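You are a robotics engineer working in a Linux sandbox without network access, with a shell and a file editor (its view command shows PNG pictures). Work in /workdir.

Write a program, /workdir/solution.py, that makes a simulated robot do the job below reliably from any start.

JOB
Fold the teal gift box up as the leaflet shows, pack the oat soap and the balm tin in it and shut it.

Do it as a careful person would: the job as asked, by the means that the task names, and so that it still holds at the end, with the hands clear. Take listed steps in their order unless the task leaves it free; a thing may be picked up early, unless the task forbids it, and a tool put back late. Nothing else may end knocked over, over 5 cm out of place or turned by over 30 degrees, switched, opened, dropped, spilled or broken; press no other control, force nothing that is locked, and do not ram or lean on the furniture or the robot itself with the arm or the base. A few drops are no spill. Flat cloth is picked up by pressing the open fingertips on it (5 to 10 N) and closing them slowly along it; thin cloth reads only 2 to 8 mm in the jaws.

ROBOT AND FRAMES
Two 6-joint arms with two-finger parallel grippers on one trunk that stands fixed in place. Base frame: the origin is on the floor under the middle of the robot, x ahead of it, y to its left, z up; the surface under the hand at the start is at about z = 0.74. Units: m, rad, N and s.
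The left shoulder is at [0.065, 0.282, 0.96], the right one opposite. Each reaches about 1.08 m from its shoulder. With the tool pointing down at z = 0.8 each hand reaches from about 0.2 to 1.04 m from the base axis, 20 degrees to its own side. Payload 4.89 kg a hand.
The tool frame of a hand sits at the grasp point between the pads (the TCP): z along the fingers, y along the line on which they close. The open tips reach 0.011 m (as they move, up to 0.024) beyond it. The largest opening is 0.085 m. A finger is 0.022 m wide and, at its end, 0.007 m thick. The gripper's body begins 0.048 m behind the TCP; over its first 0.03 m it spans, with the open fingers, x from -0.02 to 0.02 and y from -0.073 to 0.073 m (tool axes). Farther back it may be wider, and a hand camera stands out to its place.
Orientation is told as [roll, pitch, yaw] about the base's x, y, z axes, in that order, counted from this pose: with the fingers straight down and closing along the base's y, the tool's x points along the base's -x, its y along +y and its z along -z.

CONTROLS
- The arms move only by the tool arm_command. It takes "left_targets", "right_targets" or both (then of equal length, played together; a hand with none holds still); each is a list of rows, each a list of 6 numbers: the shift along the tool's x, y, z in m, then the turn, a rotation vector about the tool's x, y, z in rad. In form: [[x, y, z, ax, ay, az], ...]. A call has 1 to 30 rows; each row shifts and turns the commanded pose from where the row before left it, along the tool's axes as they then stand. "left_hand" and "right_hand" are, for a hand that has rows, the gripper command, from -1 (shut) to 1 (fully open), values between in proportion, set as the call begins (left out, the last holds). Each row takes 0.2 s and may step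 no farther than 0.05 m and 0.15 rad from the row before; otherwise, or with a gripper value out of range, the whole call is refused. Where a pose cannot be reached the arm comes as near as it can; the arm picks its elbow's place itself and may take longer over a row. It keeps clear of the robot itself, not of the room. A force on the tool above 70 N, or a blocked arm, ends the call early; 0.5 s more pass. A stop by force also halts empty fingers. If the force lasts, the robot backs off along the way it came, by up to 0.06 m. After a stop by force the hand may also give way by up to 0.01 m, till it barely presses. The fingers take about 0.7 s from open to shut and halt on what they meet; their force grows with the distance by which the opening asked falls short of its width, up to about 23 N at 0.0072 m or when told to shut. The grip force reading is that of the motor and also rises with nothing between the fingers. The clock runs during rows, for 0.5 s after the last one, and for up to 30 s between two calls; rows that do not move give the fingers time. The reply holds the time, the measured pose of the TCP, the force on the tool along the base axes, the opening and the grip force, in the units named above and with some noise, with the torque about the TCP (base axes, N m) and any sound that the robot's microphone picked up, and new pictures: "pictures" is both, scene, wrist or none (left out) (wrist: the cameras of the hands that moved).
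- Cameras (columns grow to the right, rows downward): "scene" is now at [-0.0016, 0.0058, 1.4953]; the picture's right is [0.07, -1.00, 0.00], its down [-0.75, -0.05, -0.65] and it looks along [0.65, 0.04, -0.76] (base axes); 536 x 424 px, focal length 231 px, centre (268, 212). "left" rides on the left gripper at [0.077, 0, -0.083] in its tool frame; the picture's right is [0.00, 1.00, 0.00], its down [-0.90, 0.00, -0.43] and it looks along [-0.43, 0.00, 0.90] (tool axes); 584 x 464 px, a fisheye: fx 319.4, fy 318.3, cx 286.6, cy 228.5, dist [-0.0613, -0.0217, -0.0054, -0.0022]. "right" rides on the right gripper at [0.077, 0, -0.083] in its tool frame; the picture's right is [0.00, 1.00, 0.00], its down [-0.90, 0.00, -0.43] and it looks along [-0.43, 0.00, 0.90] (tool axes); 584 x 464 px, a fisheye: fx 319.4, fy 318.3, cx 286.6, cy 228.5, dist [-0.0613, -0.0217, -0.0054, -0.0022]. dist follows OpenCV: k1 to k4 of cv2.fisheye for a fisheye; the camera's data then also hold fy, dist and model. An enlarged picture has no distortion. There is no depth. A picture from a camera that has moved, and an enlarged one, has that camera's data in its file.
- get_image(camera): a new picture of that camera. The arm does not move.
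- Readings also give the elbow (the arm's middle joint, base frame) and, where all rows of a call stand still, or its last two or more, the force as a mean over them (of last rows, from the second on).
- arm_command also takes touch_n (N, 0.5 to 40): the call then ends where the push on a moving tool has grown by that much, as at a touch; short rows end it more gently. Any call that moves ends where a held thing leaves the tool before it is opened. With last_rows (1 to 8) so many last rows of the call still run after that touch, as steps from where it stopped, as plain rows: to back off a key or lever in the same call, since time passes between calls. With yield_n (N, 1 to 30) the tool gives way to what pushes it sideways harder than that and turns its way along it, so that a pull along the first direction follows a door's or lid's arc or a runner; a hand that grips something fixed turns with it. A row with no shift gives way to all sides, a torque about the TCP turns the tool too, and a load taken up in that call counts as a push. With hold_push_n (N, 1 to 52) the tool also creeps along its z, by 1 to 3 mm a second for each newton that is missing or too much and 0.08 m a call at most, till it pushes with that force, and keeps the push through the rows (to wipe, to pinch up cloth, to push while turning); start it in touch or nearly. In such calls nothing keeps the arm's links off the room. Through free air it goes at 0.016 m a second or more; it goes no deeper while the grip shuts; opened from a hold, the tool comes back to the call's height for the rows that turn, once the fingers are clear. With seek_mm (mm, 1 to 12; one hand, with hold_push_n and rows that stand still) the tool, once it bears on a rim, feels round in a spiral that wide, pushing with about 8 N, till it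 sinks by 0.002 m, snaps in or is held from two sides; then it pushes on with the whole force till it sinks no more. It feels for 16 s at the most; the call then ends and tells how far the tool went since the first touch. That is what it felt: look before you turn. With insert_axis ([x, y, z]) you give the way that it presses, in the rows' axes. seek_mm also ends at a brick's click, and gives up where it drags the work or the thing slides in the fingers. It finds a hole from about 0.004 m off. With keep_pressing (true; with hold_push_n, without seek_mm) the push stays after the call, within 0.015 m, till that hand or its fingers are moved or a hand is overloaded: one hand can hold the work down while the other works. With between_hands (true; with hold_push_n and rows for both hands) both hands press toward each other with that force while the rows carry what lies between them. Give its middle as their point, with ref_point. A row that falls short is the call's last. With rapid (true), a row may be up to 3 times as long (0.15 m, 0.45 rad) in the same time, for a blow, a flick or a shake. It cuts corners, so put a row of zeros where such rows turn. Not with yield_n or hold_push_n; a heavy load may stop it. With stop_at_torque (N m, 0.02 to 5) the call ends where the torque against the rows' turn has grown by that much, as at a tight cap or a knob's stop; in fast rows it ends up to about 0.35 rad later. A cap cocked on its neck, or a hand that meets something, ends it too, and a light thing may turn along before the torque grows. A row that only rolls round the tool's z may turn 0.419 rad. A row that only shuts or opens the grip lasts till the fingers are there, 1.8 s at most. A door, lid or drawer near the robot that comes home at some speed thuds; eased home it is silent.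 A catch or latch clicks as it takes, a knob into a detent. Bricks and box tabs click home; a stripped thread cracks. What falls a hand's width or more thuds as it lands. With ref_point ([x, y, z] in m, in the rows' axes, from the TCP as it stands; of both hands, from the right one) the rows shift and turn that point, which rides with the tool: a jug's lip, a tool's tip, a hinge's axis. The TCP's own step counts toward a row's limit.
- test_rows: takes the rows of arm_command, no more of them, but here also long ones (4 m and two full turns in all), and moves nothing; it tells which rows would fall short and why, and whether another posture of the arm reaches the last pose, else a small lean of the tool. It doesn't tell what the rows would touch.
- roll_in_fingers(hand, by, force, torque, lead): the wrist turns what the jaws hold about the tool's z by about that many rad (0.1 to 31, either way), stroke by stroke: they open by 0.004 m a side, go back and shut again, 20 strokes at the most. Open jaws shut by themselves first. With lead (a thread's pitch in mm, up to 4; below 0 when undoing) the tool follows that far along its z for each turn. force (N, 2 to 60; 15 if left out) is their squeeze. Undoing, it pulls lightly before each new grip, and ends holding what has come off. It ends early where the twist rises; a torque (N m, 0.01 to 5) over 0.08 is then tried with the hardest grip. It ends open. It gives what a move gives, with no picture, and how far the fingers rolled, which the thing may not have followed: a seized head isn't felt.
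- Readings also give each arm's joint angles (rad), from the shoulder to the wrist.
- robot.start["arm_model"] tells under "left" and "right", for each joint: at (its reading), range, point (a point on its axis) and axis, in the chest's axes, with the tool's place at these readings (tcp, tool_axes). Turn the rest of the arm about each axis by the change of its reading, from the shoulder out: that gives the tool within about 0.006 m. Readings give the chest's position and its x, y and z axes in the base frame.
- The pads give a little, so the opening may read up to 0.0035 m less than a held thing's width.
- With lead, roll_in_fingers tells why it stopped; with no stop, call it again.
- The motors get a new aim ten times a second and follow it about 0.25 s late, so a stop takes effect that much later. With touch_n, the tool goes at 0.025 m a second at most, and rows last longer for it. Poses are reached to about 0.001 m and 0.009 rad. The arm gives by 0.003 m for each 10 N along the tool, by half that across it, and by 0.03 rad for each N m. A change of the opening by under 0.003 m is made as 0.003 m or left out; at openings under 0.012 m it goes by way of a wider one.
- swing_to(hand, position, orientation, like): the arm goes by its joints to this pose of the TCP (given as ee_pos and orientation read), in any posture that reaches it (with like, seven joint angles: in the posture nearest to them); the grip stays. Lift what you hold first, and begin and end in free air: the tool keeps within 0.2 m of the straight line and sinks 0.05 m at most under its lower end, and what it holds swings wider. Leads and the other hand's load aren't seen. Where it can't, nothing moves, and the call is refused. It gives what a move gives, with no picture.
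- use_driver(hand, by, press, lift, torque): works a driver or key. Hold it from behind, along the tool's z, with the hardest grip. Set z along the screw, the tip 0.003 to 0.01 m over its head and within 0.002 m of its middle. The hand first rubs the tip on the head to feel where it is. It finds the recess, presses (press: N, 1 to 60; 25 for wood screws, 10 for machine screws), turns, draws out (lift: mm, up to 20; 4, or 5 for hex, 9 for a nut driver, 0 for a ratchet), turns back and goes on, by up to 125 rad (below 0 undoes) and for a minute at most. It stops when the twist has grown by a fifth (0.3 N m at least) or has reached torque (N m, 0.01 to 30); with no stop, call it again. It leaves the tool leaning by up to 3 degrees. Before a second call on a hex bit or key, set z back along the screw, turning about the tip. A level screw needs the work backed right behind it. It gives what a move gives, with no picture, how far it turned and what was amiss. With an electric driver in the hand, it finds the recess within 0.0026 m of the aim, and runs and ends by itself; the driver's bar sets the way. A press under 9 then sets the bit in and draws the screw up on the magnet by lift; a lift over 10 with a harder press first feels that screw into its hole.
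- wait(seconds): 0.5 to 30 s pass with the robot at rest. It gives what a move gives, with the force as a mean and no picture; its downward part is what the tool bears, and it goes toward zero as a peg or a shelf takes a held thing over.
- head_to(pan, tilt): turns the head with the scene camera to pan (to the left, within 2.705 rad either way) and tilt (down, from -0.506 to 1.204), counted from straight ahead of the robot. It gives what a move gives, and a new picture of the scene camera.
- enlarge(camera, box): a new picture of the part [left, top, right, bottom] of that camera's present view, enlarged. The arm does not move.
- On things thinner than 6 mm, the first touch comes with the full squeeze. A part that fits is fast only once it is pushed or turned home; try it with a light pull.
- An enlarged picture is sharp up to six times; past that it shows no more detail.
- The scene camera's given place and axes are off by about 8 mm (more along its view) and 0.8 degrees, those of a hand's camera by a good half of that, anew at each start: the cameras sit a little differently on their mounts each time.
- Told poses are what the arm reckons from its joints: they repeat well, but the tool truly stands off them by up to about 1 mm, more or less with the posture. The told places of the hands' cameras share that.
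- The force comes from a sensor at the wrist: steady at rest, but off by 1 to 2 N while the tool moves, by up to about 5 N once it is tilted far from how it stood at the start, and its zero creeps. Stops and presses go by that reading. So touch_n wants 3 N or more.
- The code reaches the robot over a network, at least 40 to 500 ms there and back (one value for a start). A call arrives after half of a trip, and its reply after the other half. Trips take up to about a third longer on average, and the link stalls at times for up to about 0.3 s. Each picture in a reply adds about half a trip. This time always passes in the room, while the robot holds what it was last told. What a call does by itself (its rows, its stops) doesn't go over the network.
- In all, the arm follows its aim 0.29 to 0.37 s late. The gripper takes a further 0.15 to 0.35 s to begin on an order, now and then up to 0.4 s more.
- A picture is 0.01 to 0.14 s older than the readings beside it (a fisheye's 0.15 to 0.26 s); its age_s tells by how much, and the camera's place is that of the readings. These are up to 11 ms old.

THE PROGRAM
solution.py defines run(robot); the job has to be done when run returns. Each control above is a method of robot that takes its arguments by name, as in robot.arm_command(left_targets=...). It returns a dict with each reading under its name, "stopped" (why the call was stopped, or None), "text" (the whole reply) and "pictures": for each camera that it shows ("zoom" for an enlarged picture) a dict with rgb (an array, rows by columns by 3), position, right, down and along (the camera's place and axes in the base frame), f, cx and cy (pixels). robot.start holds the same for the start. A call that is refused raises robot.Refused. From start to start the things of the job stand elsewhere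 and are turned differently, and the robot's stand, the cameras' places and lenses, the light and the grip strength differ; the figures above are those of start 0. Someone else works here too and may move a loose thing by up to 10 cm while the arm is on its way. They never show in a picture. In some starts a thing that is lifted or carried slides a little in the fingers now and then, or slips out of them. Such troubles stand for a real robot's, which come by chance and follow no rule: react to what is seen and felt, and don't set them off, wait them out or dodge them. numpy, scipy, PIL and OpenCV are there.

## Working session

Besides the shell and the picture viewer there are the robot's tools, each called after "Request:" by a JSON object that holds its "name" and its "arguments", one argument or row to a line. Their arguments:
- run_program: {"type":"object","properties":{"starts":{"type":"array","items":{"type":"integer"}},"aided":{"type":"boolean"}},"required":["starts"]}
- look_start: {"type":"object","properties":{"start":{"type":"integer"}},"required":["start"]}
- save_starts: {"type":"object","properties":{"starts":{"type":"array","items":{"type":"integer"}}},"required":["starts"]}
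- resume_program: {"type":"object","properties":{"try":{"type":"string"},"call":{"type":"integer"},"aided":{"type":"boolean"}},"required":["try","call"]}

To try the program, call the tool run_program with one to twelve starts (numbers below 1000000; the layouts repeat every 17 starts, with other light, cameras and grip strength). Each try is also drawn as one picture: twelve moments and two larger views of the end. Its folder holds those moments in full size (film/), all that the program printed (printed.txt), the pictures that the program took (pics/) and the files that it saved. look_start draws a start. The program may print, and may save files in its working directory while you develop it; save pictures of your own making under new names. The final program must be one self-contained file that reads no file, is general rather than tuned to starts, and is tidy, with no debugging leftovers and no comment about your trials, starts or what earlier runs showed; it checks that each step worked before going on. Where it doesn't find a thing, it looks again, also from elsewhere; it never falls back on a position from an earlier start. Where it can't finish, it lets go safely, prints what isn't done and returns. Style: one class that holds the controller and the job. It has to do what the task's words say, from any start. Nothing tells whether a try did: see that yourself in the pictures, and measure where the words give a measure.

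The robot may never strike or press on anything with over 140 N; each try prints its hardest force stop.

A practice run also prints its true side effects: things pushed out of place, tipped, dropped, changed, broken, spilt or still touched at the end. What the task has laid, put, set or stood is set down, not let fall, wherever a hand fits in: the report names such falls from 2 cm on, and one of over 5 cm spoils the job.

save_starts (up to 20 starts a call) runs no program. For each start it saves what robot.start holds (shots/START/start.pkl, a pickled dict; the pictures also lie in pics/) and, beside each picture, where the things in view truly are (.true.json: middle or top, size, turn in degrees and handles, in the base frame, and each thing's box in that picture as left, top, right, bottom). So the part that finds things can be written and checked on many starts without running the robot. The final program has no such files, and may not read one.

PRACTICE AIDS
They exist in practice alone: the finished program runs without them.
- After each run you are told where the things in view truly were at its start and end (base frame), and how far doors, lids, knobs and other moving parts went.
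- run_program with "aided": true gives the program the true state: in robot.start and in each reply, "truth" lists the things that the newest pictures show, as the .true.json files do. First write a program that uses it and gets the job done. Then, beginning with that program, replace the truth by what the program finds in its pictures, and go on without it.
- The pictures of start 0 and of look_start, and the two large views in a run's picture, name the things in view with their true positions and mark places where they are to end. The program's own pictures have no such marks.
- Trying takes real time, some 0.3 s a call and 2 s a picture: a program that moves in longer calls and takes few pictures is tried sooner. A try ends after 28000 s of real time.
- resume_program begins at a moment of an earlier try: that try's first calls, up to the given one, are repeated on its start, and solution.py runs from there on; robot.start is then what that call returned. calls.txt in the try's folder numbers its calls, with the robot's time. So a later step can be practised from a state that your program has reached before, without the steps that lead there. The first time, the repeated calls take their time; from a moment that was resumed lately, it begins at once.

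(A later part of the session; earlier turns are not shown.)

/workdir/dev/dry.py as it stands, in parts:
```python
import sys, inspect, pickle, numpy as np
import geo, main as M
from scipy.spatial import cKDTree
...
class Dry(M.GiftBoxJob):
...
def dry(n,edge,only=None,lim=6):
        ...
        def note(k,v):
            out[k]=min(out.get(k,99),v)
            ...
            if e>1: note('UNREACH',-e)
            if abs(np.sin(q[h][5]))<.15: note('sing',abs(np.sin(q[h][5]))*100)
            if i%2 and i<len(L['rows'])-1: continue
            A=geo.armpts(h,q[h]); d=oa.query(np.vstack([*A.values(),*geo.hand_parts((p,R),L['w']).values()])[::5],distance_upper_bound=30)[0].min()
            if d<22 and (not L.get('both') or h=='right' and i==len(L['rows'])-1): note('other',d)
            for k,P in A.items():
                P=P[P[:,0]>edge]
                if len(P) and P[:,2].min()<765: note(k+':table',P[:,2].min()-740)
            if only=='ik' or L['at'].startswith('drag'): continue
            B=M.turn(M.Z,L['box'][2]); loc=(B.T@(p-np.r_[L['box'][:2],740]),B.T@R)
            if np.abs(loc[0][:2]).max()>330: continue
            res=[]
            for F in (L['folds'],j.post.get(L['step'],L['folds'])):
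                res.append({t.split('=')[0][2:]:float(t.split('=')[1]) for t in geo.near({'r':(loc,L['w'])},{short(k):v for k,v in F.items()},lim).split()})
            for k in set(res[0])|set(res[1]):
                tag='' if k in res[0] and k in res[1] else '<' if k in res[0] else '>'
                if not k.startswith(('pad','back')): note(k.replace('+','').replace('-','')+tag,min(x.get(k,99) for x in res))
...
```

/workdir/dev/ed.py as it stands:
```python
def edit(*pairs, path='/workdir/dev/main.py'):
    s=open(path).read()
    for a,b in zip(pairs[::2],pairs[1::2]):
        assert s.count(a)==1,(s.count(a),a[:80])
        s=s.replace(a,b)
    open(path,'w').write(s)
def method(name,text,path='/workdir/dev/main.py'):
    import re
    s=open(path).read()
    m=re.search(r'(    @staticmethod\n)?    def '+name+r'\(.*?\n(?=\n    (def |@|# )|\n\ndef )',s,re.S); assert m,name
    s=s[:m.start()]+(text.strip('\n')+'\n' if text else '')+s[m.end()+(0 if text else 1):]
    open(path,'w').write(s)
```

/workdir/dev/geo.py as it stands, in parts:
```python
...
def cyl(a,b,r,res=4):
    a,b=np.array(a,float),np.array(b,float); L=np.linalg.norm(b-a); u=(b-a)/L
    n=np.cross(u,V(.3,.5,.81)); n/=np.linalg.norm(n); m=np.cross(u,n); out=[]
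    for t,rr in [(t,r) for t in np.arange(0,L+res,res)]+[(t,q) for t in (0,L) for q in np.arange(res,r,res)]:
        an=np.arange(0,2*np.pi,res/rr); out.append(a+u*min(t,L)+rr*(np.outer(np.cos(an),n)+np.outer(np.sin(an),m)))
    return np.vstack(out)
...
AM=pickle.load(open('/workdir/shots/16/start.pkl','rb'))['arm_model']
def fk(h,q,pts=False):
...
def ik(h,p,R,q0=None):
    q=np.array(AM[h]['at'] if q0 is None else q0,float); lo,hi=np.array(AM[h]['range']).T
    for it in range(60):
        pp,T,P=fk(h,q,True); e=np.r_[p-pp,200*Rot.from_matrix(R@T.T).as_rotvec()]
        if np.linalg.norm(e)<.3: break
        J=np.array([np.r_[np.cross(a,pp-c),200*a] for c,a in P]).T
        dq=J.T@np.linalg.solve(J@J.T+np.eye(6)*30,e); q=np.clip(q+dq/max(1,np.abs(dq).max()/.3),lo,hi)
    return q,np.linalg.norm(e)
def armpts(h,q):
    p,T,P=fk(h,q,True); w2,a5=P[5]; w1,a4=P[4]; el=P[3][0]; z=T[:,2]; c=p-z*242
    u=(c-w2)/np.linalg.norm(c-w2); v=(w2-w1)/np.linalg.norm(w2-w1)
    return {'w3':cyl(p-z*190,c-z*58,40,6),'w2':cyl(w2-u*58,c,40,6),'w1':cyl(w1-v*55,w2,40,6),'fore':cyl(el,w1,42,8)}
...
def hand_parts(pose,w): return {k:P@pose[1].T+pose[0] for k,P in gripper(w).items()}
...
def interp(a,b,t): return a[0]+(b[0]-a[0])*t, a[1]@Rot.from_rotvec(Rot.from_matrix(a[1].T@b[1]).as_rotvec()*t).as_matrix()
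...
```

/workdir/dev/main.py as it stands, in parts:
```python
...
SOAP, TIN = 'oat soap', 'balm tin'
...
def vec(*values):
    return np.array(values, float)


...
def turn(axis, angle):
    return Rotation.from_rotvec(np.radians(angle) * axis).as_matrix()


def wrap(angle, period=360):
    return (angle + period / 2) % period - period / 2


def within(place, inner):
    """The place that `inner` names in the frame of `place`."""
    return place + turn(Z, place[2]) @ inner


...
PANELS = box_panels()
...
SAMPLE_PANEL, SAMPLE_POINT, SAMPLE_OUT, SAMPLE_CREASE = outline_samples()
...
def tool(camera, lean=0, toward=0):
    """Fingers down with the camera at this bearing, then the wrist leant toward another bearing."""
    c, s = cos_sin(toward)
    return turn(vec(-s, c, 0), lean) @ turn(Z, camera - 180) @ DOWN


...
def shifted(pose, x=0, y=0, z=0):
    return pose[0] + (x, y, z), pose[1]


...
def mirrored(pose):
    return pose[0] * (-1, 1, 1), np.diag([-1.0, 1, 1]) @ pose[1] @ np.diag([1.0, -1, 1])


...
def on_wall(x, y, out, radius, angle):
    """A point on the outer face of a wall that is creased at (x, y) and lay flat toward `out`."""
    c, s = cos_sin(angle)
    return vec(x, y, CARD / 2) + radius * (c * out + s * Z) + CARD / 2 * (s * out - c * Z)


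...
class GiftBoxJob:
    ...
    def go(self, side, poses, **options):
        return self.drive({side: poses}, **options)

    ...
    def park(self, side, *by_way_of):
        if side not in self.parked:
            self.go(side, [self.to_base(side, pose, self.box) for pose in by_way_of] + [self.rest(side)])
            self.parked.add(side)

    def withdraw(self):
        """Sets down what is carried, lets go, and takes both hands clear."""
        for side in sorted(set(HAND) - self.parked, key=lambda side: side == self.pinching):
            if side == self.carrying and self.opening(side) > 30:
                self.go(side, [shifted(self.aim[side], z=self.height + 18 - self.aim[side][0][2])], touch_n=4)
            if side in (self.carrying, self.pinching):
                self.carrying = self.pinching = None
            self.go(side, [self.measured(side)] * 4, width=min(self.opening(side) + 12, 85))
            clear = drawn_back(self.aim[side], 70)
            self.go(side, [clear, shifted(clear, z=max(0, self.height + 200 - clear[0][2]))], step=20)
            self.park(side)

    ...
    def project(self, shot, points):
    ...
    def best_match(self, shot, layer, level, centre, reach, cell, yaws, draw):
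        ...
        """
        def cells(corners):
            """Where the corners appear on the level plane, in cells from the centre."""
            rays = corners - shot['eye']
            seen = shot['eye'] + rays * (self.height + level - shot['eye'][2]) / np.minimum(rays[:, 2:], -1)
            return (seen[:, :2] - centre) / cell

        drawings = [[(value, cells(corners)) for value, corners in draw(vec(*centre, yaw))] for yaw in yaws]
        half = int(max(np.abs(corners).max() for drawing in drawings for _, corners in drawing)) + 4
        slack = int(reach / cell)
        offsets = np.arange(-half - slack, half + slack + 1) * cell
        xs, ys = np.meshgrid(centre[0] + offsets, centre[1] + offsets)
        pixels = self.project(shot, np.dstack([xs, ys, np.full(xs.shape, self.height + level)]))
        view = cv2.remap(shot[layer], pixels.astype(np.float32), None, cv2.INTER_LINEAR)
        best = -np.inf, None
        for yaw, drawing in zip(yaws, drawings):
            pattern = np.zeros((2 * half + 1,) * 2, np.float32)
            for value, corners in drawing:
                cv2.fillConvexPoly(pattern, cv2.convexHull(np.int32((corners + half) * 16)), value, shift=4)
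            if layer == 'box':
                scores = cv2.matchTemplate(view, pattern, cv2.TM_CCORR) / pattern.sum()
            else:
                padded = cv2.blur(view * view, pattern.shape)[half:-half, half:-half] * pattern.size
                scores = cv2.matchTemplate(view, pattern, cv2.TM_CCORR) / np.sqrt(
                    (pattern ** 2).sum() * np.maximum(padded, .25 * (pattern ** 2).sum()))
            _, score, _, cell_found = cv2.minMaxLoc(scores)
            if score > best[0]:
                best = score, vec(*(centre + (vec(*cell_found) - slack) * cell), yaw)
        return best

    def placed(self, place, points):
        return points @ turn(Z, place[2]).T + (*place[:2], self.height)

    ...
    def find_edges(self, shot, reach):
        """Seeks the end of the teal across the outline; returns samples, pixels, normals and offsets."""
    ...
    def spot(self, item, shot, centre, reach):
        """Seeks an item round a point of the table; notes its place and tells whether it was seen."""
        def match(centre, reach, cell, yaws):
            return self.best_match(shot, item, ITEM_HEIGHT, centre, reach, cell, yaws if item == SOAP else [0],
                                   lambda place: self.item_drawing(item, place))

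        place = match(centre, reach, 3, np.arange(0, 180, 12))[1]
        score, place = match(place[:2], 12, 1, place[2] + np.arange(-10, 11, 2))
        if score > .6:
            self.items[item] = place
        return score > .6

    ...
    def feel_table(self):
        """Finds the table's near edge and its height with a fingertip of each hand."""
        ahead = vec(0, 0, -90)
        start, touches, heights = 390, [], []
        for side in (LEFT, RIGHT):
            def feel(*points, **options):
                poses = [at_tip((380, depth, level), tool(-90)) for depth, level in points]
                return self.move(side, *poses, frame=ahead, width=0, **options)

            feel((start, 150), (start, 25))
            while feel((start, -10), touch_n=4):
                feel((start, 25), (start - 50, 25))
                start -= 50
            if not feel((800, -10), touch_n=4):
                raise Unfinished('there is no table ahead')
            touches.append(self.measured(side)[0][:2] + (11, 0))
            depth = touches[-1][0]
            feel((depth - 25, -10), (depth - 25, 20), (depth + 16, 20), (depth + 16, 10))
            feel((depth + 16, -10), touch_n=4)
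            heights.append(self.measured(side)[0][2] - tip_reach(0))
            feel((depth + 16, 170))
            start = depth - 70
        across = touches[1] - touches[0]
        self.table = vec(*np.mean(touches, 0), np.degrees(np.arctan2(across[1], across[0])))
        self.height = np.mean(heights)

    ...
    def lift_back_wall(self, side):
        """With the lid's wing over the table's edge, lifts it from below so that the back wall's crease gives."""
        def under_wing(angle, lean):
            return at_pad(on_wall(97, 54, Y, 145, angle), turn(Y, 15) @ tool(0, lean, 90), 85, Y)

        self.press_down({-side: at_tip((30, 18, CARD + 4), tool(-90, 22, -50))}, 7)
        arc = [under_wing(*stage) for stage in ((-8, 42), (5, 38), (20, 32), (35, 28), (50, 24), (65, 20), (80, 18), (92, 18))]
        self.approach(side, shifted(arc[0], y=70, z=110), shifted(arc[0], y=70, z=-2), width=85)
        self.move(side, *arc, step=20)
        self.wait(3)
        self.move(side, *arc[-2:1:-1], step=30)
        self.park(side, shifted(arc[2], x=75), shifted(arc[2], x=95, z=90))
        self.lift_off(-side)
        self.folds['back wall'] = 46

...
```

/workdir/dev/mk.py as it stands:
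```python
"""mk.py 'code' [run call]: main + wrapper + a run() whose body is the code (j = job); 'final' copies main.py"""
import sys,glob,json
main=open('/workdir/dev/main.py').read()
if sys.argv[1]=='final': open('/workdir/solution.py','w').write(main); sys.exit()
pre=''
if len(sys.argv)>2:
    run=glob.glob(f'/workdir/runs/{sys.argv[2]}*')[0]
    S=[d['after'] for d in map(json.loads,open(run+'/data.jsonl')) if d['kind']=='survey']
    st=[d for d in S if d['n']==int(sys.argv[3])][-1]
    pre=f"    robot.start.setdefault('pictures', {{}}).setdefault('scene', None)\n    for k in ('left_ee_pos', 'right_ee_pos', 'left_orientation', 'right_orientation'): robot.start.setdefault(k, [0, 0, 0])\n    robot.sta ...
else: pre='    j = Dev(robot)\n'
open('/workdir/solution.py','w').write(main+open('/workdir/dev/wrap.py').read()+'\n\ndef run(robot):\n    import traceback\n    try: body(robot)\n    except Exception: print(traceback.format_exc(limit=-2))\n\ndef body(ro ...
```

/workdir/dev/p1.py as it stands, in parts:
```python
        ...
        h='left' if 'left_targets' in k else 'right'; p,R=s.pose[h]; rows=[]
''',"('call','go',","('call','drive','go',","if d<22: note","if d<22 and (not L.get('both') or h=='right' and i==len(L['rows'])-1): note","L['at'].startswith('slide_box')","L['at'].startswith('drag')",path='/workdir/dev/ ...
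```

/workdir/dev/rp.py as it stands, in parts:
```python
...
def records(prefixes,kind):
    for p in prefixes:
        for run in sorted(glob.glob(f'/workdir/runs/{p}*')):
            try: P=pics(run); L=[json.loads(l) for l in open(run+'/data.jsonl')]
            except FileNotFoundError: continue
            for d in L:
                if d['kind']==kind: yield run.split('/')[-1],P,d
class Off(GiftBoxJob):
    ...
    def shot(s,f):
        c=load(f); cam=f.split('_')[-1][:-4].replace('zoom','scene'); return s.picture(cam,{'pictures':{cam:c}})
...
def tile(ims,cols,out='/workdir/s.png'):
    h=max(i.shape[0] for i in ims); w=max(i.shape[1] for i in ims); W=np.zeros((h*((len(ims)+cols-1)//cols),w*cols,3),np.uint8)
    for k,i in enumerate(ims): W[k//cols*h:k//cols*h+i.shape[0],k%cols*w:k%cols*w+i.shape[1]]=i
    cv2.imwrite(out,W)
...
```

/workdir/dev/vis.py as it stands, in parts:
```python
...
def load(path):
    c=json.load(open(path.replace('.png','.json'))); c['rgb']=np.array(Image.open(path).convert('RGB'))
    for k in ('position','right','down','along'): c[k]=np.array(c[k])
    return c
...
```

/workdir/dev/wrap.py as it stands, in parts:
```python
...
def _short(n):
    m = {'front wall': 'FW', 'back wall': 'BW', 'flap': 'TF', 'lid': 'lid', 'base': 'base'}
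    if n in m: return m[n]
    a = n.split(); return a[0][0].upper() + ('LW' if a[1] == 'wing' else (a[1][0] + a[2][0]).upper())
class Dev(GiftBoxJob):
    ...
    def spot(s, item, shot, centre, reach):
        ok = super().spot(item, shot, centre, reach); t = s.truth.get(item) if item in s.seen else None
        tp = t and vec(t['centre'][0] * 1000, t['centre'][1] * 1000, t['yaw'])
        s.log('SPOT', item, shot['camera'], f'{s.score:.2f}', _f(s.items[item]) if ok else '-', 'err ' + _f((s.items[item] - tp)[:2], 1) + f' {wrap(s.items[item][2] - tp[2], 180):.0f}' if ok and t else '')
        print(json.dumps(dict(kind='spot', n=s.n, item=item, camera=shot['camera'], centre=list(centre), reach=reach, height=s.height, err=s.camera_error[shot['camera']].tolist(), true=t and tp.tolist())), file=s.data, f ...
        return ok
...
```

View /workdir/runs/046_start16/film/11_254s.png

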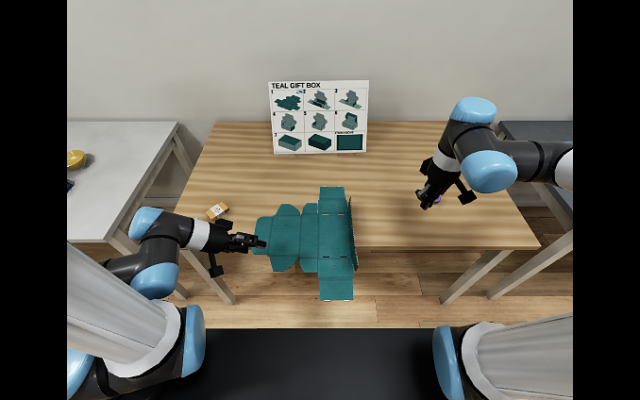

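```bash
cd /workdir/dev; cat > t6.py <<'EOF'
import geo, numpy as np, pickle
from main import *
from scipy.spatial import cKDTree
def selfgap(h,q,w=85):
    p,T,P=geo.fk(h,q,True); sh,el=P[1][0],P[3][0]; A=geo.armpts(h,q); A.pop('fore'); A.update(geo.hand_parts((p,T),w))
    base=P[0][0]; up=geo.cyl(sh,el,50,10); col=geo.cyl(base-Z*200,base+Z*60,60,10); t=cKDTree(np.vstack([up,col]))
    return min((t.query(v[::4])[0].min(),k) for k,v in A.items())
if __name__=='__main__':
    st=pickle.load(open('/workdir/shots/16/start.pkl','rb'))
    def tb(side,pose,frame):
        p,a=pose if side==1 else mirrored(pose); y=turn(Z,frame[2]); return vec(*frame[:2],740)+y@p,y@a
    print([(np.round(np.array(p)*1000)) for p in geo.AM['left']['point']], geo.AM['left']['range'])
    for edge in (430,480):
      box=within(vec(edge,0,-90),vec(51,45.3,89.7)); q=np.array(st['left_joint angles'])
      for z in (123,100,87,50,13):
        pose=(vec(106,243,z),turn(Y,15)@tool(0,42,90)); p,R=tb(-1,pose,box)
        for _ in range(3): q,e=geo.ik('left',p,R,q)
        P=geo.fk('left',q,True)[2]
        print(edge,z,np.degrees(q).round(),round(e),selfgap('left',q),P[4][0].round(),P[5][0].round())
EOF
python3 t6.py
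```

```text
[array([ 60., 420.,   0.]), array([ 18., 289.,   0.]), array([ 18., 289.,   0.]), array([197., 369., 399.]), array([545., 258., 257.]), array([506., 137., 257.]), array([601., 106., 157.])] [[-2.96706, 2.96706], [-1.65806, 1.95477], [0.0, 0.0], [0.03491, 2.86234], [-1.15192, 4.76475], [-2.96706, 2.96706], [-3.05433, 3.05433]]
430 123 [-16.  -6.   0. 158. 152.  46. -22.] 0 (np.float64(34.431432232148694), 'w2') [ 194.  450. 1036.] [ 229.  328. 1036.]
430 100 [-16.   2.   0. 160. 161.  46. -22.] 0 (np.float64(27.30932622147958), 'w2') [ 194.  450. 1013.] [ 229.  328. 1013.]
430 87 [-16.   7.   0. 160. 167.  46. -22.] 0 (np.float64(20.711079875839317), 'w2') [ 194.  450. 1000.] [ 229.  328. 1000.]
430 50 [-16.  22.   0. 161. 183.  46. -22.] 0 (np.float64(8.992638729632734), 'w2') [194. 450. 963.] [229. 328. 963.]
430 13 [-16.  37.   0. 161. 197.  46. -22.] 0 (np.float64(13.406144033330165), 'w2') [194. 450. 926.] [229. 328. 926.]
480 123 [-13.   3.   0. 151. 157.  46. -18.] 0 (np.float64(78.22376879725874), 'w2') [ 249.  456. 1032.] [ 278.  332. 1032.]
480 100 [-13.   9.   0. 152. 164.  46. -18.] 0 (np.float64(69.24358165282302), 'w2') [ 249.  456. 1009.] [ 278.  332. 1009.]
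480 87 [-13.  13.   0. 153. 168.  46. -18.] 0 (np.float64(64.97682907650255), 'w2') [249. 456. 996.] [278. 332. 996.]
480 50 [-13.  23.   0. 153. 179.  46. -18.] 0 (np.float64(59.268220028186335), 'w2') [249. 456. 959.] [278. 332. 959.]
480 13 [-13.  34.   0. 153. 190.  46. -18.] 0 (np.float64(62.109485149677674), 'w2') [249. 456. 922.] [278. 332. 922.]
```

```bash
cd /workdir/dev; python3 - <<'EOF'
from ed import *
edit("            if only=='ik' or L","""            if np.hypot(*(p[:2]-(60,420 if h=='left' else -420)))<520 and t6.selfgap(h,q[h])[0]<70: note('self',t6.selfgap(h,q[h])[0])
            if only=='ik' or L""","import geo, main as M","import geo, t6, main as M",path='/workdir/dev/dry.py')
EOF
python3 dry.py 16 430 ik | awk '!s[$0]++'; echo; python3 dry.py 3 430 ik | awk '!s[$0]++'
```

```text
The box is folded, packed and shut.
calls 251 time 678
lift_back_wall:847 L self=18
lift_back_wall:848 L self=28
lift_back_wall:850 L self=67
lift_back_wall:851 L self=13
swing_in:915 R other=16
swing_in:915 L other=18

The box is folded, packed and shut.
calls 263 time 692
lift_back_wall:847 R self=16
lift_back_wall:848 R self=25
lift_back_wall:850 R self=66
lift_back_wall:851 R self=12
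swing_in:915 R other=16
swing_in:915 L other=18
```

```bash
cd /workdir/dev; python3 - <<'EOF'
from ed import *
edit("turn(Y, 15) @ tool(0, lean, 90), 85, Y)","turn(Y, np.interp(angle, (5, 50), (2, 15))) @ tool(0, lean, 90), 85, Y)",
"self.park(side, shifted(arc[2], x=75), shifted(arc[2], x=95, z=90))","self.park(side, shifted(arc[2], 60, -15), shifted(arc[2], 60, -15, 120))",
"if not feel((800, -10), touch_n=4):","if not feel((800, -10), touch_n=4, step=3):",
"while feel((start, -10), touch_n=4):","while feel((start, -10), touch_n=4, step=3):",
"feel((depth + 16, -10), touch_n=4)","feel((depth + 16, -10), touch_n=4, step=1.5)",
"feel((start, 150), (start, 25))","feel((start, 150), (start, 15))",
"feel((start, 25), (start - 50, 25))","feel((start, 15), (start - 50, 15))",
"(depth + 16, 20), (depth + 16, 10))","(depth + 16, 20), (depth + 16, 8))",
"start = depth - 70","start = depth - 50",
)
EOF
python3 dry.py 16 430 lift_back_wall | awk '!s[$0]++' | cut -c1-220
```

```text
The box is folded, packed and shut.
calls 251 time 678
lift_back_wall:847 L coup:table=-9 f:table=-27 knuck:table=-9 self=69
lift_back_wall:848 L block:TF>=-1 body:TF>=-0 coup:LLW>=-1 coup:lid>=6 coup:table=-8 f:LLW<=-1 f:LLW>=1 f:lid<=4 f:table=-27 knuck:LLW>=-1 knuck:TF<=4 knuck:lid>=3 knuck:table=-9
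lift_back_wall:850 L block:TF>=-1 f:LLW>=3
lift_back_wall:851 L block:TF>=5
```

```bash
cd /workdir/dev; python3 - <<'EOF'
from ed import *
edit("on_wall(97, 54, Y, 145, angle)","on_wall(100, 54, Y, 145, angle)",
'''            self.go(side, [clear, shifted(clear, z=max(0, self.height + 200 - clear[0][2]))], step=20)
''','''            with suppress(Trouble):
                self.go(side, [clear, shifted(clear, z=max(0, self.height + 200 - clear[0][2]))], step=20)
''',"import re\n","import re\nfrom contextlib import suppress\n")
EOF
grep -E "take:|set_aside:|SPOT" ../runs/046_start10/log.txt | sed -n 3,10p | cut -c1-150;  grep -E "take:|set_aside:|SPOT" ../runs/046_start3/log.txt | sed -n 14,21p | cut -c1-150
cat > sp.py <<'EOF'
from rp import *
ims=[]; R={}
for run,P,d in records(sys.argv[1].split(','),'spot'):
    if not d['true']: continue
    j=Off(); j.height=d['height']; shot=j.shot(P[max(k for k in P if k<=d['n'])]); j.camera_error[shot['camera']]=vec(*d['err']); item=d['item']; t=vec(*d['true'])
    sc=[]; bm=j.best_match
    def rec(*a): r=bm(*a); sc.append(r); return r
    j.best_match=rec; j.spot(item,shot,vec(*d['centre']),d['reach']); s1,p1=sc[-1]
    px=j.project(shot,np.array([[*t[:2],750.],[t[0],t[1]+48,750.]])); r=np.linalg.norm(px[1]-px[0])
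    crop=cv2.getRectSubPix(shot['rgb'],(int(r*2.6),)*2,tuple(px[0])); lay=cv2.getRectSubPix(shot[item],(int(r*2.6),)*2,tuple(px[0]))
    cv2.circle(shot[item],tuple(np.int32(px[0])),int(r),0,-1); j.spot(item,shot,vec(*d['centre']),d['reach']); s2,p2=sc[-1]
    R.setdefault((item,shot['camera']=='scene'),[]).append((s1,s2,np.linalg.norm(p1[:2]-t[:2]),abs(wrap(p1[2]-t[2],180))*(item==SOAP),f"{run}:{d['n']}"))
    if item==SOAP: ims.append((s1,np.vstack([cv2.resize(crop[...,::-1],(130,130)),cv2.cvtColor(np.uint8(np.clip(128+cv2.resize(lay,(130,130))*600,0,255)),cv2.COLOR_GRAY2BGR)])))
for k,v in R.items():
    a=np.array([x[:4] for x in v]); print(k,len(v),'true min %.2f med %.2f | false max %.2f med %.2f | err max %.1f med %.1f yaw max %.0f'%(a[:,0].min(),np.median(a[:,0]),a[:,1].max(),np.median(a[:,1]),a[:,2].max(),np.median(a[:,2]),a[:,3].max()),v[a[:,0].argmin()][4],v[a[:,1].argmax()][4],v[a[:,2].argmax()][4])
tile([i for s,i in sorted(ims,key=lambda x:x[0])][:10],10)
EOF
python3 sp.py 043,045,046
```

```text
[33 63s] take:683 L (-196,392,118) err (-0.1,-0.0,0.3) F (0,-0,1) w82.5 
[35 64s] SPOT oat soap left 0.74 (785,267,168) err (3.0,0.0) -1
[36 66s] take:688 L (-190,390,68) err (-0.0,-0.4,0.4) F (1,-0,1) w82.5 
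[37 68s] take:689 L (-190,390,28) err (0.4,-0.4,0.2) F (0,-1,1) w82.5 
[38 71s] take:690 L (-190,391,28) err (-0.0,0.1,0.5) F (0,-1,1) w37.5 
[39 73s] take:694 L (-190,391,28) err (-0.0,0.1,0.5) F (0,-1,1) w82.8 
[40 74s] take:695 L (-190,391,119) err (-0.0,0.3,0.8) F (1,-0,0) w82.8 
[41 77s] take:696 L (-424,250,199) err (-0.1,-0.6,-1.3) F (0,-0,0) w82.8 
[46 79s] take:683 R (190,251,117) err (-0.0,0.2,-0.6) F (0,0,1) w82.1 
[48 80s] SPOT balm tin right 0.91 (738,-236,0) err (2.0,1.0) -42
[49 81s] take:688 R (193,272,68) err (-0.2,0.2,0.4) F (-0,0,1) w82.1 
[50 84s] take:689 R (193,272,27) err (-0.4,0.2,-0.2) F (-0,0,0) w82.1 
[51 86s] take:690 R (193,272,27) err (-0.4,0.2,-0.2) F (0,0,1) w40.0 
[52 88s] take:694 R (193,272,27) err (-0.4,0.2,-0.2) F (-0,0,1) w82.4 
[53 90s] take:695 R (193,272,118) err (0.2,0.1,0.3) F (0,0,-0) w82.4 
[54 92s] take:696 R (375,123,200) err (-0.5,-0.1,0.1) F (-0,1,-0) w82.4 
('oat soap', True) 12 true min 0.62 med 0.75 | false max 0.64 med 0.52 | err max 19.8 med 6.6 yaw max 4 046_start10:2 046_start1:2 046_start3:2
('balm tin', True) 12 true min 0.81 med 0.87 | false max 0.13 med 0.03 | err max 20.5 med 10.5 yaw max 0 045_start4:259 045_start13:2 046_start3:2
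('oat soap', False) 16 true min 0.12 med 0.72 | false max 0.48 med 0.23 | err max 543.7 med 3.0 yaw max 66 043_start16:21 045_start13:21 043_start16:30
('balm tin', False) 23 true min 0.80 med 0.91 | false max 0.02 med 0.01 | err max 8.2 med 2.4 yaw max 0 043_start16:34 046_start3:58 045_start13:34
```

View /workdir/s.png

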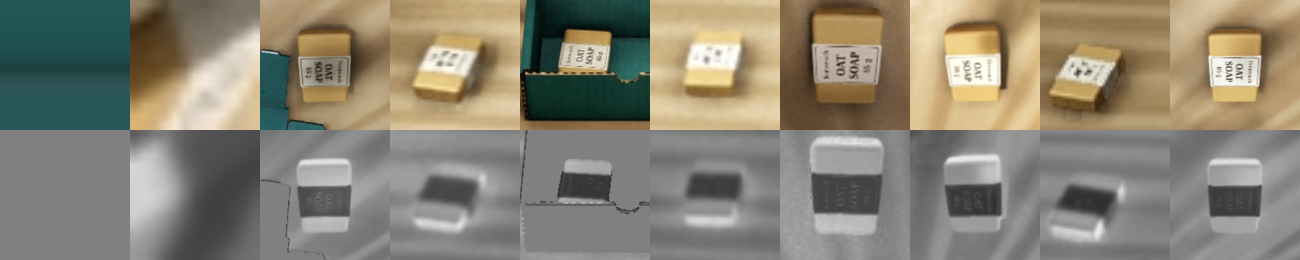

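```bash
cd /workdir/dev; grep -E "SPOT" ../runs/046_start10/log.txt | sed -n 3,5p | cut -c1-100;  grep -E "SPOT balm" ../runs/046_start3/log.txt | sed -n 2,4p | cut -c1-100
python3 - <<'EOF'
from ed import *
edit('''            if layer == 'box':
                scores = cv2.matchTemplate(view, pattern, cv2.TM_CCORR) / pattern.sum()
            else:
                padded = cv2.blur(view * view, pattern.shape)[half:-half, half:-half] * pattern.size
                scores = cv2.matchTemplate(view, pattern, cv2.TM_CCORR) / np.sqrt(
                    (pattern ** 2).sum() * np.maximum(padded, .25 * (pattern ** 2).sum()))
''','''            energy = (pattern ** 2).sum()
            scores = cv2.matchTemplate(view, pattern, cv2.TM_CCORR) / energy
            if layer != 'box':
                near = cv2.dilate(np.float32(pattern != 0), None, iterations=int(6 / cell))
                scores /= np.sqrt(np.maximum(cv2.matchTemplate(view * view, near, cv2.TM_CCORR) / energy, .25))
''',"for _, corners in drawing)) + 4","for _, corners in drawing)) + 7")
edit("cv2.circle(shot[item],tuple(np.int32(px[0])),int(r),0,-1); j.spot(item,shot,vec(*d['centre']),d['reach']); s2,p2=sc[-1]","""cv2.circle(shot[item],tuple(np.int32(px[0])),int(r),0,-1); j.spot(item,shot,vec(*d['centre']),d['reach']); s2,p2=sc[-1]
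    if run.startswith('043_start16') and shot['camera']!='scene': continue
    q=j.project(shot,np.array([*p2[:2],750.])); fal.append((-s2,cv2.resize(cv2.getRectSubPix(shot['rgb'],(int(r*4),)*2,tuple(q))[...,::-1],(130,130))))""","ims=[]; R={}","ims=[]; R={}; fal=[]","[:10],10)","[:5]+[i for s,i in sorted(fal,key=lambda x:x[0])][:5],10)",path='/workdir/dev/sp.py')
EOF
python3 sp.py 043,045,046
```

```text
[35 64s] SPOT oat soap left 0.74 (785,267,168) err (3.0,0.0) -1
[42 77s] SPOT oat soap scene 0.67 (797,196,0) err (6.0,0.2) 3
[45 81s] SPOT oat soap left 0.73 (794,196,176) err (3.0,0.2) -1
[48 80s] SPOT balm tin right 0.91 (738,-236,0) err (2.0,1.0) -42
[55 92s] SPOT balm tin scene 0.87 (721,-306,0) err (6.0,0.8) -44
[58 95s] SPOT balm tin right 0.91 (716,-306,0) err (1.0,0.8) -44
('oat soap', True) 12 true min 0.69 med 0.79 | false max 0.71 med 0.67 | err max 19.8 med 6.6 yaw max 4 045_start4:241 046_start16:2 046_start3:2
('balm tin', True) 12 true min 0.81 med 0.87 | false max 0.13 med 0.03 | err max 20.5 med 10.5 yaw max 0 045_start4:259 045_start13:2 046_start3:2
('balm tin', False) 20 true min 0.85 med 0.91 | false max 0.02 med 0.01 | err max 8.2 med 2.1 yaw max 0 043_start4:30 046_start3:58 045_start13:34
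('oat soap', False) 14 true min 0.62 med 0.76 | false max 0.66 med 0.23 | err max 6.4 med 2.5 yaw max 3 046_start16:35 045_start13:21 045_start13:30
```

View /workdir/s.png

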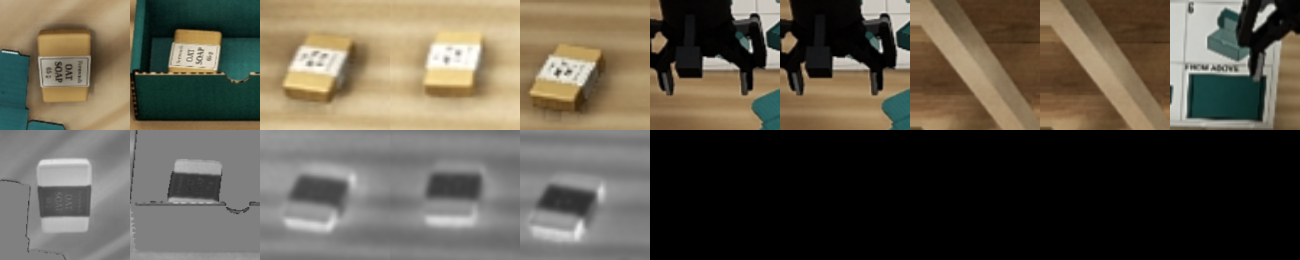

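```bash
cd /workdir/dev; python3 - <<'EOF'
from ed import *
edit('''/ energy, .25))
''','''/ energy, .25))
                coloured = np.maximum(pattern, 0)
                scores *= np.clip(4 * cv2.matchTemplate(view, coloured, cv2.TM_CCORR) / (coloured ** 2).sum(), 0, 1)
''',"if score > .6:","if score > .5:","return score > .6","return score > .5")
EOF
python3 sp.py 043,045,046
cat > bias.py <<'EOF'
from rp import *
G={}
for run,P,d in records(sys.argv[1].split(','),'survey'):
    if not any(d['before']['err']['scene']) or not d['true']: continue
    j=Off(d['after']); shot=j.shot(P[max(k for k in P if k<=d['after']['n'])]); j.box=vec(*d['true'][0]); j.folds.update({k:(v if abs(v)>3 else 0.) for k,v in d['true'][1].items()})
    if j.folds['back wall']<70: continue
    sm,px,nr,off=j.find_edges(shot,6); mm=np.linalg.norm(j.placed(j.box,0*Z)-shot['eye'])/shot['f']; names=list(PANELS)
    for s_,o,n in zip(sm,off,nr):
        nm=_short(names[SAMPLE_PANEL[s_]]); out=SAMPLE_OUT[s_].copy()
        if nm[0] in 'LR' and nm!='lid': out[0]*= -1 if nm[0]=='L' else 1; nm=nm[1:]
        elif abs(out[0])>.7: out[0]=1
        k=(nm,('+x' if out[0]>0 else '-x') if abs(out[0])>.7 else '+y' if out[1]>0 else '-y','crease' if SAMPLE_CREASE[s_]>=0 else 'cut')
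        G.setdefault(k,[]).append(o*mm)
for k,v in sorted(G.items()):
    v=np.array(v)
    if len(v)>150: print(*k,len(v),'found %.2f'%np.isfinite(v).mean(),'out-offset q25/50/75',np.nanpercentile(v,[25,50,75]).round(1))
EOF
python3 bias.py 045
```

```text
('oat soap', True) 12 true min 0.58 med 0.79 | false max 0.70 med 0.43 | err max 19.8 med 6.6 yaw max 4 045_start4:241 043_start4:2 046_start3:2
('balm tin', True) 12 true min 0.81 med 0.87 | false max 0.03 med 0.00 | err max 20.5 med 10.5 yaw max 0 045_start4:259 045_start13:2 046_start3:2
('balm tin', False) 20 true min 0.85 med 0.91 | false max 0.00 med 0.00 | err max 8.2 med 2.1 yaw max 0 043_start4:30 046_start3:58 045_start13:34
('oat soap', False) 14 true min 0.62 med 0.76 | false max 0.29 med 0.12 | err max 6.4 med 2.5 yaw max 3 046_start16:35 045_start13:21 045_start13:30Traceback (most recent call last):
  File "/workdir/dev/bias.py", line 9, in <module>
    nm=_short(names[SAMPLE_PANEL[s_]]); out=SAMPLE_OUT[s_].copy()
       ^^^^^^
NameError: name '_short' is not defined. Did you mean: 'shot'?
```

```bash
cd /workdir/dev; sed -i 's/^from rp import \*/from rp import *\nfrom rp import _short,_f/' bias.py; python3 bias.py 045; python3 mk.py "j.TRUST=True
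j.run()"; python3 - <<'EOF'
import re
s=open('/workdir/solution.py').read(); compile(s,'x','exec')
EOF
```

```text
BE +y cut 221 found 0.99 out-offset q25/50/75 [0.  1.  1.5]
BE -x crease 154 found 0.91 out-offset q25/50/75 [-0.5  0.5  1.5]
BE -y cut 198 found 0.92 out-offset q25/50/75 [-0.5  0.   1. ]
BW -y crease 792 found 0.91 out-offset q25/50/75 [-1.5 -1.5 -1.2]
FE +x cut 155 found 0.91 out-offset q25/50/75 [-0.5  0.4  1. ]
FE -x crease 448 found 0.85 out-offset q25/50/75 [0.8 2.4 3.1]
FE -y cut 263 found 0.76 out-offset q25/50/75 [0.  0.  0.5]
FW +x crease 416 found 0.88 out-offset q25/50/75 [-0.5  0.8  1.5]
FW +y crease 855 found 0.99 out-offset q25/50/75 [-1.9 -1.5 -1.3]
FW -y cut 855 found 0.96 out-offset q25/50/75 [0.  1.2 1.9]
IW +x cut 659 found 0.94 out-offset q25/50/75 [0.  0.5 1. ]
IW +y cut 539 found 0.94 out-offset q25/50/75 [-0.5  0.3  0.8]
IW -x crease 589 found 1.00 out-offset q25/50/75 [0.  0.4 0.8]
IW -y cut 299 found 0.86 out-offset q25/50/75 [-0.5  0.5  1. ]
LW +x cut 611 found 0.95 out-offset q25/50/75 [-0.8 -0.4  0.4]
LW +y cut 506 found 0.98 out-offset q25/50/75 [0.  0.5 1.1]
LW -x crease 168 found 0.70 out-offset q25/50/75 [-0.7  1.6  2.3]
LW -y cut 245 found 0.93 out-offset q25/50/75 [-1.  -0.5 -0.4]
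OW +x crease 507 found 0.94 out-offset q25/50/75 [2.7 3.  3.1]
OW +y cut 226 found 0.85 out-offset q25/50/75 [0.  0.5 1. ]
OW -y cut 545 found 0.78 out-offset q25/50/75 [-0.5  0.   0.5]
TF +x cut 480 found 0.91 out-offset q25/50/75 [-0.9 -0.4  0.4]
TF +y cut 612 found 0.99 out-offset q25/50/75 [0.  1.1 1.9]
WT +x crease 594 found 0.99 out-offset q25/50/75 [1.3 1.5 2.1]
WT -x crease 508 found 0.99 out-offset q25/50/75 [0.4 0.8 1.2]
base +y crease 774 found 0.91 out-offset q25/50/75 [-0.8 -0.5 -0.4]
base -y crease 836 found 0.99 out-offset q25/50/75 [0.  0.5 0.8]
lid +x crease 168 found 0.88 out-offset q25/50/75 [-0.5  0.3  1.7]
```

Request:
{"name": "run_program", "arguments": {
  "starts": [16,1,9],
  "aided": true
}}

```text
start 16: the program ran to its end; ended at 833 s after 371 calls; force stops 0; side effects: none; picture: runs/047_start16/film.png
truly, at the start (base frame, m): teal gift box middle [0.628, -0.134, 0.741], turned -57.0 degrees; oat soap middle [0.576, 0.099, 0.749], turned -44.0 degrees; teal gift box inside top [0.632, -0.132, 0.743], turned -57.0 degrees; balm tin middle [0.637, -0.394, 0.749], turned 87.0 degrees; teal gift box left back ear middle [0.637, 0.007, 0.741], turned to 0.0 degrees (shut 90.0, open 0.0); teal gift box left inner wall middle [0.523, 0.029, 0.741], turned to 0.0 degrees (shut 90.0, open 0.0); teal gift box left wall top middle [0.541, 0.0, 0.741], turned to 0.0 degrees (shut 90.0, open 0.0); teal gift box left lid wing middle [0.713, 0.047, 0.741], turned to 0.0 degrees (shut 90.0, open 0.0); teal gift box left outer wall middle [0.56, -0.029, 0.741], turned to -0.0 degrees (shut 90.0, open 0.0); teal gift box back wall middle [0.7, -0.087, 0.741], turned to -0.0 degrees (shut 90.0, open 0.0); teal gift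 box left front ear middle [0.496, -0.084, 0.741], turned to -0.0 degrees (shut 90.0, open 0.0); teal gift box lid middle [0.77, -0.042, 0.741], turned to -0.0 degrees (shut 90.0, open 0.0); teal gift box tuck flap middle [0.838, 0.002, 0.741], turned to -0.0 degrees (shut 90.0, open 0.0); teal gift box right front ear middle [0.62, -0.275, 0.741], turned to -0.0 degrees (shut 90.0, open 0.0); teal gift box front wall middle [0.557, -0.18, 0.741], turned to 0.0 degrees (shut 90.0, open 0.0); teal gift box right wall top middle [0.715, -0.268, 0.741], turned to 0.0 degrees (shut 90.0, open 0.0)
truly, at the end (base frame, m): teal gift box middle [0.512, 0.004, 0.741], turned -90.0 degrees; oat soap middle [0.523, 0.045, 0.752], turned -5.0 degrees; teal gift box left wall top middle [0.512, 0.094, 0.805], turned to 81.9 degrees (shut 90.0, open 0.0); teal gift box right wall top middle [0.513, -0.086, 0.805], turned to 80.9 degrees (shut 90.0, open 0.0); teal gift box left front ear middle [0.481, 0.094, 0.772], turned to 89.5 degrees (shut 90.0, open 0.0); teal gift box left outer wall middle [0.512, 0.097, 0.773], turned to 89.6 degrees (shut 90.0, open 0.0); teal gift box left inner wall middle [0.512, 0.09, 0.774], turned to 97.4 degrees (shut 90.0, open 0.0); teal gift box left lid wing middle [0.513, 0.086, 0.779], turned to 89.1 degrees (shut 90.0, open 0.0); teal gift box right front ear middle [0.482, -0.086, 0.772], turned to 89.5 degrees (shut 90.0, open 0.0); teal gift box right outer wall middle [0.513, -0.09, 0.773], turned to 89.6 degrees (shut 90.0, open 0.0); teal gift box right inner wall middle [0.513, -0.082, 0.775], turned to 98.4 degrees (shut 90.0, open 0.0); teal gift box right lid wing middle [0.514, -0.078, 0.779], turned to 89.1 degrees (shut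 90.0, open 0.0); teal gift box lid middle [0.513, 0.004, 0.802], turned to 91.3 degrees (shut 90.0, open 0.0); teal gift box front wall middle [0.458, 0.004, 0.773], turned to 89.2 degrees (shut 90.0, open 0.0); teal gift box tuck flap middle [0.461, 0.004, 0.772], turned to 88.3 degrees (shut 90.0, open 0.0); teal gift box back wall middle [0.566, 0.004, 0.773], turned to 91.2 degrees (shut 90.0, open 0.0)
truly, parts that move: teal gift box left back ear turns from 90 (shut) to 0 (open) degrees: 0 at the start, -27.8 to 146.1 on the way, 89.5 at the end; teal gift box left inner wall turns from 90 (shut) to 0 (open) degrees: 0 at the start, 0 to 110.4 on the way, 97.4 at the end; teal gift box left wall top turns from 90 (shut) to 0 (open) degrees: 0 at the start, -0.1 to 99.4 on the way, 81.9 at the end; teal gift box left lid wing turns from 90 (shut) to 0 (open) degrees: 0 at the start, 0 to 150.7 on the way, 89.1 at the end; teal gift box left outer wall turns from 90 (shut) to 0 (open) degrees: -0 at the start, -0.4 to 90.4 on the way, 89.6 at the end; teal gift box back wall turns from 90 (shut) to 0 (open) degrees: -0 at the start, -0 to 148.1 on the way, 91.2 at the end; teal gift box left front ear turns from 90 (shut) to 0 (open) degrees: -0 at the start, -19 to 145.9 on the way, 89.5 at the end; teal gift box lid turns from 90 (shut) to 0 (open) degrees: -0 at the start, -1.7 to 91.3 on the way, 91.3 at the end
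The box is folded, packed and shut.

start 1: the program ran to its end; ended at 814 s after 380 calls; force stops 0; side effects: none; picture: runs/047_start1/film.png
truly, at the start (base frame, m): teal gift box middle [0.781, -0.038, 0.741], turned 97.0 degrees; oat soap middle [0.73, 0.273, 0.749], turned -83.0 degrees; teal gift box inside top [0.777, -0.039, 0.743], turned 97.0 degrees; balm tin middle [0.654, -0.319, 0.749], turned 116.0 degrees; teal gift box left inner wall middle [0.803, -0.231, 0.741], turned to 0.0 degrees (shut 90.0, open 0.0); teal gift box left wall top middle [0.799, -0.197, 0.741], turned to 0.0 degrees (shut 90.0, open 0.0); teal gift box left back ear middle [0.71, -0.161, 0.741], turned to 0.0 degrees (shut 90.0, open 0.0); teal gift box left lid wing middle [0.624, -0.162, 0.741], turned to 0.0 degrees (shut 90.0, open 0.0); teal gift box left outer wall middle [0.795, -0.163, 0.741], turned to -0.0 degrees (shut 90.0, open 0.0); teal gift box left front ear middle [0.877, -0.142, 0.741], turned to -0.0 degrees (shut 90.0, open 0.0); teal gift box right inner wall middle [0.759, 0.154, 0.741], turned to 0.0 degrees (shut 90.0, open 0.0); teal gift box right wall top middle [0.763, 0.12, 0.741], turned to 0.0 degrees (shut 90.0, open 0.0); teal gift box back wall middle [0.696, -0.048, 0.741], turned to -0.0 degrees (shut 90.0, open 0.0); teal gift box lid middle [0.613, -0.058, 0.741], turned to -0.0 degrees (shut 90.0, open 0.0); teal gift box right back ear middle [0.684, 0.065, 0.741], turned to 0.0 degrees (shut 90.0, open 0.0); teal gift box right outer wall middle [0.767, 0.086, 0.741], turned to -0.0 degrees (shut 90.0, open 0.0)
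truly, at the end (base frame, m): teal gift box middle [0.655, 0.006, 0.741], turned -87.0 degrees; oat soap middle [0.663, 0.049, 0.752], turned -1.0 degrees; teal gift box left wall top middle [0.65, 0.096, 0.805], turned to 80.8 degrees (shut 90.0, open 0.0); teal gift box right wall top middle [0.66, -0.084, 0.805], turned to 81.1 degrees (shut 90.0, open 0.0); teal gift box left outer wall middle [0.65, 0.1, 0.773], turned to 89.6 degrees (shut 90.0, open 0.0); teal gift box left inner wall middle [0.65, 0.093, 0.775], turned to 98.5 degrees (shut 90.0, open 0.0); teal gift box left lid wing middle [0.652, 0.089, 0.78], turned to 89.1 degrees (shut 90.0, open 0.0); teal gift box right front ear middle [0.63, -0.085, 0.772], turned to 89.5 degrees (shut 90.0, open 0.0); teal gift box right outer wall middle [0.66, -0.087, 0.773], turned to 89.6 degrees (shut 90.0, open 0.0); teal gift box right inner wall middle [0.66, -0.08, 0.775], turned to 98.2 degrees (shut 90.0, open 0.0); teal gift box right lid wing middle [0.661, -0.076, 0.78], turned to 89.0 degrees (shut 90.0, open 0.0); teal gift box lid middle [0.655, 0.006, 0.803], turned to 90.7 degrees (shut 90.0, open 0.0); teal gift box tuck flap middle [0.604, 0.004, 0.773], turned to 88.9 degrees (shut 90.0, open 0.0); teal gift box front wall middle [0.601, 0.003, 0.773], turned to 89.2 degrees (shut 90.0, open 0.0); teal gift box back wall middle [0.708, 0.009, 0.773], turned to 91.2 degrees (shut 90.0, open 0.0)
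truly, parts that move: teal gift box left inner wall turns from 90 (shut) to 0 (open) degrees: 0 at the start, 0 to 112.9 on the way, 98.5 at the end; teal gift box left wall top turns from 90 (shut) to 0 (open) degrees: 0 at the start, -0.1 to 98.7 on the way, 80.8 at the end; teal gift box left back ear turns from 90 (shut) to 0 (open) degrees: 0 at the start, -24.9 to 143.6 on the way, 89.5 at the end; teal gift box left lid wing turns from 90 (shut) to 0 (open) degrees: 0 at the start, 0 to 150.8 on the way, 89.1 at the end; teal gift box left outer wall turns from 90 (shut) to 0 (open) degrees: -0 at the start, -0 to 90.4 on the way, 89.6 at the end; teal gift box left front ear turns from 90 (shut) to 0 (open) degrees: -0 at the start, -20.8 to 147.5 on the way, 89.5 at the end; teal gift box right inner wall turns from 90 (shut) to 0 (open) degrees: 0 at the start, 0 to 113.1 on the way, 98.2 at the end; teal gift box right wall top turns from 90 (shut) to 0 (open) degrees: 0 at the start, -0.1 to 99.4 on the way, 81.1 at the end
The box is folded, packed and shut.

start 9: the program ran to its end; ended at 819 s after 349 calls; force stops 0; side effects: none; picture: runs/047_start9/film.png
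truly, at the start (base frame, m): teal gift box middle [0.731, 0.087, 0.741], turned -157.0 degrees; oat soap middle [0.713, 0.389, 0.749], turned -112.0 degrees; teal gift box inside top [0.733, 0.084, 0.743], turned -157.0 degrees; balm tin middle [0.628, -0.284, 0.749], turned -92.0 degrees; teal gift box right lid wing middle [0.702, -0.11, 0.741], turned to 0.0 degrees (shut 90.0, open 0.0); teal gift box right back ear middle [0.66, -0.035, 0.741], turned to 0.0 degrees (shut 90.0, open 0.0); teal gift box right inner wall middle [0.553, 0.011, 0.741], turned to 0.0 degrees (shut 90.0, open 0.0); teal gift box right wall top middle [0.585, 0.024, 0.741], turned to 0.0 degrees (shut 90.0, open 0.0); teal gift box right outer wall middle [0.617, 0.038, 0.741], turned to -0.0 degrees (shut 90.0, open 0.0); teal gift box lid middle [0.799, -0.068, 0.741], turned to -0.0 degrees (shut 90.0, open 0.0); teal gift box tuck flap middle [0.83, -0.142, 0.741], turned to -0.0 degrees (shut 90.0, open 0.0); teal gift box back wall middle [0.765, 0.009, 0.741], turned to -0.0 degrees (shut 90.0, open 0.0); teal gift box right front ear middle [0.594, 0.12, 0.741], turned to -0.0 degrees (shut 90.0, open 0.0); teal gift box front wall middle [0.698, 0.166, 0.741], turned to 0.0 degrees (shut 90.0, open 0.0); teal gift box left front ear middle [0.803, 0.21, 0.741], turned to -0.0 degrees (shut 90.0, open 0.0); teal gift box left lid wing middle [0.895, -0.027, 0.741], turned to 0.0 degrees (shut 90.0, open 0.0)
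truly, at the end (base frame, m): teal gift box middle [0.566, 0.001, 0.741], turned -87.0 degrees; oat soap middle [0.571, 0.043, 0.752], turned 178.0 degrees; teal gift box left wall top middle [0.56, 0.091, 0.805], turned to 81.4 degrees (shut 90.0, open 0.0); teal gift box right wall top middle [0.571, -0.089, 0.805], turned to 81.0 degrees (shut 90.0, open 0.0); teal gift box right front ear middle [0.541, -0.091, 0.772], turned to 89.5 degrees (shut 90.0, open 0.0); teal gift box left outer wall middle [0.56, 0.094, 0.773], turned to 89.6 degrees (shut 90.0, open 0.0); teal gift box right outer wall middle [0.571, -0.093, 0.773], turned to 89.6 degrees (shut 90.0, open 0.0); teal gift box left inner wall middle [0.561, 0.087, 0.775], turned to 97.9 degrees (shut 90.0, open 0.0); teal gift box left lid wing middle [0.562, 0.083, 0.779], turned to 89.7 degrees (shut 90.0, open 0.0); teal gift box right inner wall middle [0.571, -0.086, 0.775], turned to 98.2 degrees (shut 90.0, open 0.0); teal gift box right lid wing middle [0.572, -0.081, 0.779], turned to 89.3 degrees (shut 90.0, open 0.0); teal gift box lid middle [0.566, 0.001, 0.802], turned to 91.0 degrees (shut 90.0, open 0.0); teal gift box front wall middle [0.511, -0.003, 0.773], turned to 89.2 degrees (shut 90.0, open 0.0); teal gift box tuck flap middle [0.514, -0.002, 0.772], turned to 88.6 degrees (shut 90.0, open 0.0); teal gift box back wall middle [0.619, 0.004, 0.773], turned to 91.2 degrees (shut 90.0, open 0.0)
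truly, parts that move: teal gift box right lid wing turns from 90 (shut) to 0 (open) degrees: 0 at the start, 0 to 150.6 on the way, 89.3 at the end; teal gift box right back ear turns from 90 (shut) to 0 (open) degrees: 0 at the start, -21.8 to 142.2 on the way, 89.5 at the end; teal gift box right inner wall turns from 90 (shut) to 0 (open) degrees: 0 at the start, 0 to 110.1 on the way, 98.2 at the end; teal gift box right wall top turns from 90 (shut) to 0 (open) degrees: 0 at the start, 0 to 99.5 on the way, 81 at the end; teal gift box right outer wall turns from 90 (shut) to 0 (open) degrees: -0 at the start, -0.4 to 90.4 on the way, 89.6 at the end; teal gift box lid turns from 90 (shut) to 0 (open) degrees: -0 at the start, -1.9 to 91 on the way, 91 at the end; teal gift box tuck flap turns from 90 (shut) to 0 (open) degrees: -0 at the start, -0 to 102.3 on the way, 88.6 at the end; teal gift box back wall turns from 90 (shut) to 0 (open) degrees: -0 at the start, -0 to 145.7 on the way, 91.2 at the end
The box is folded, packed and shut.
```

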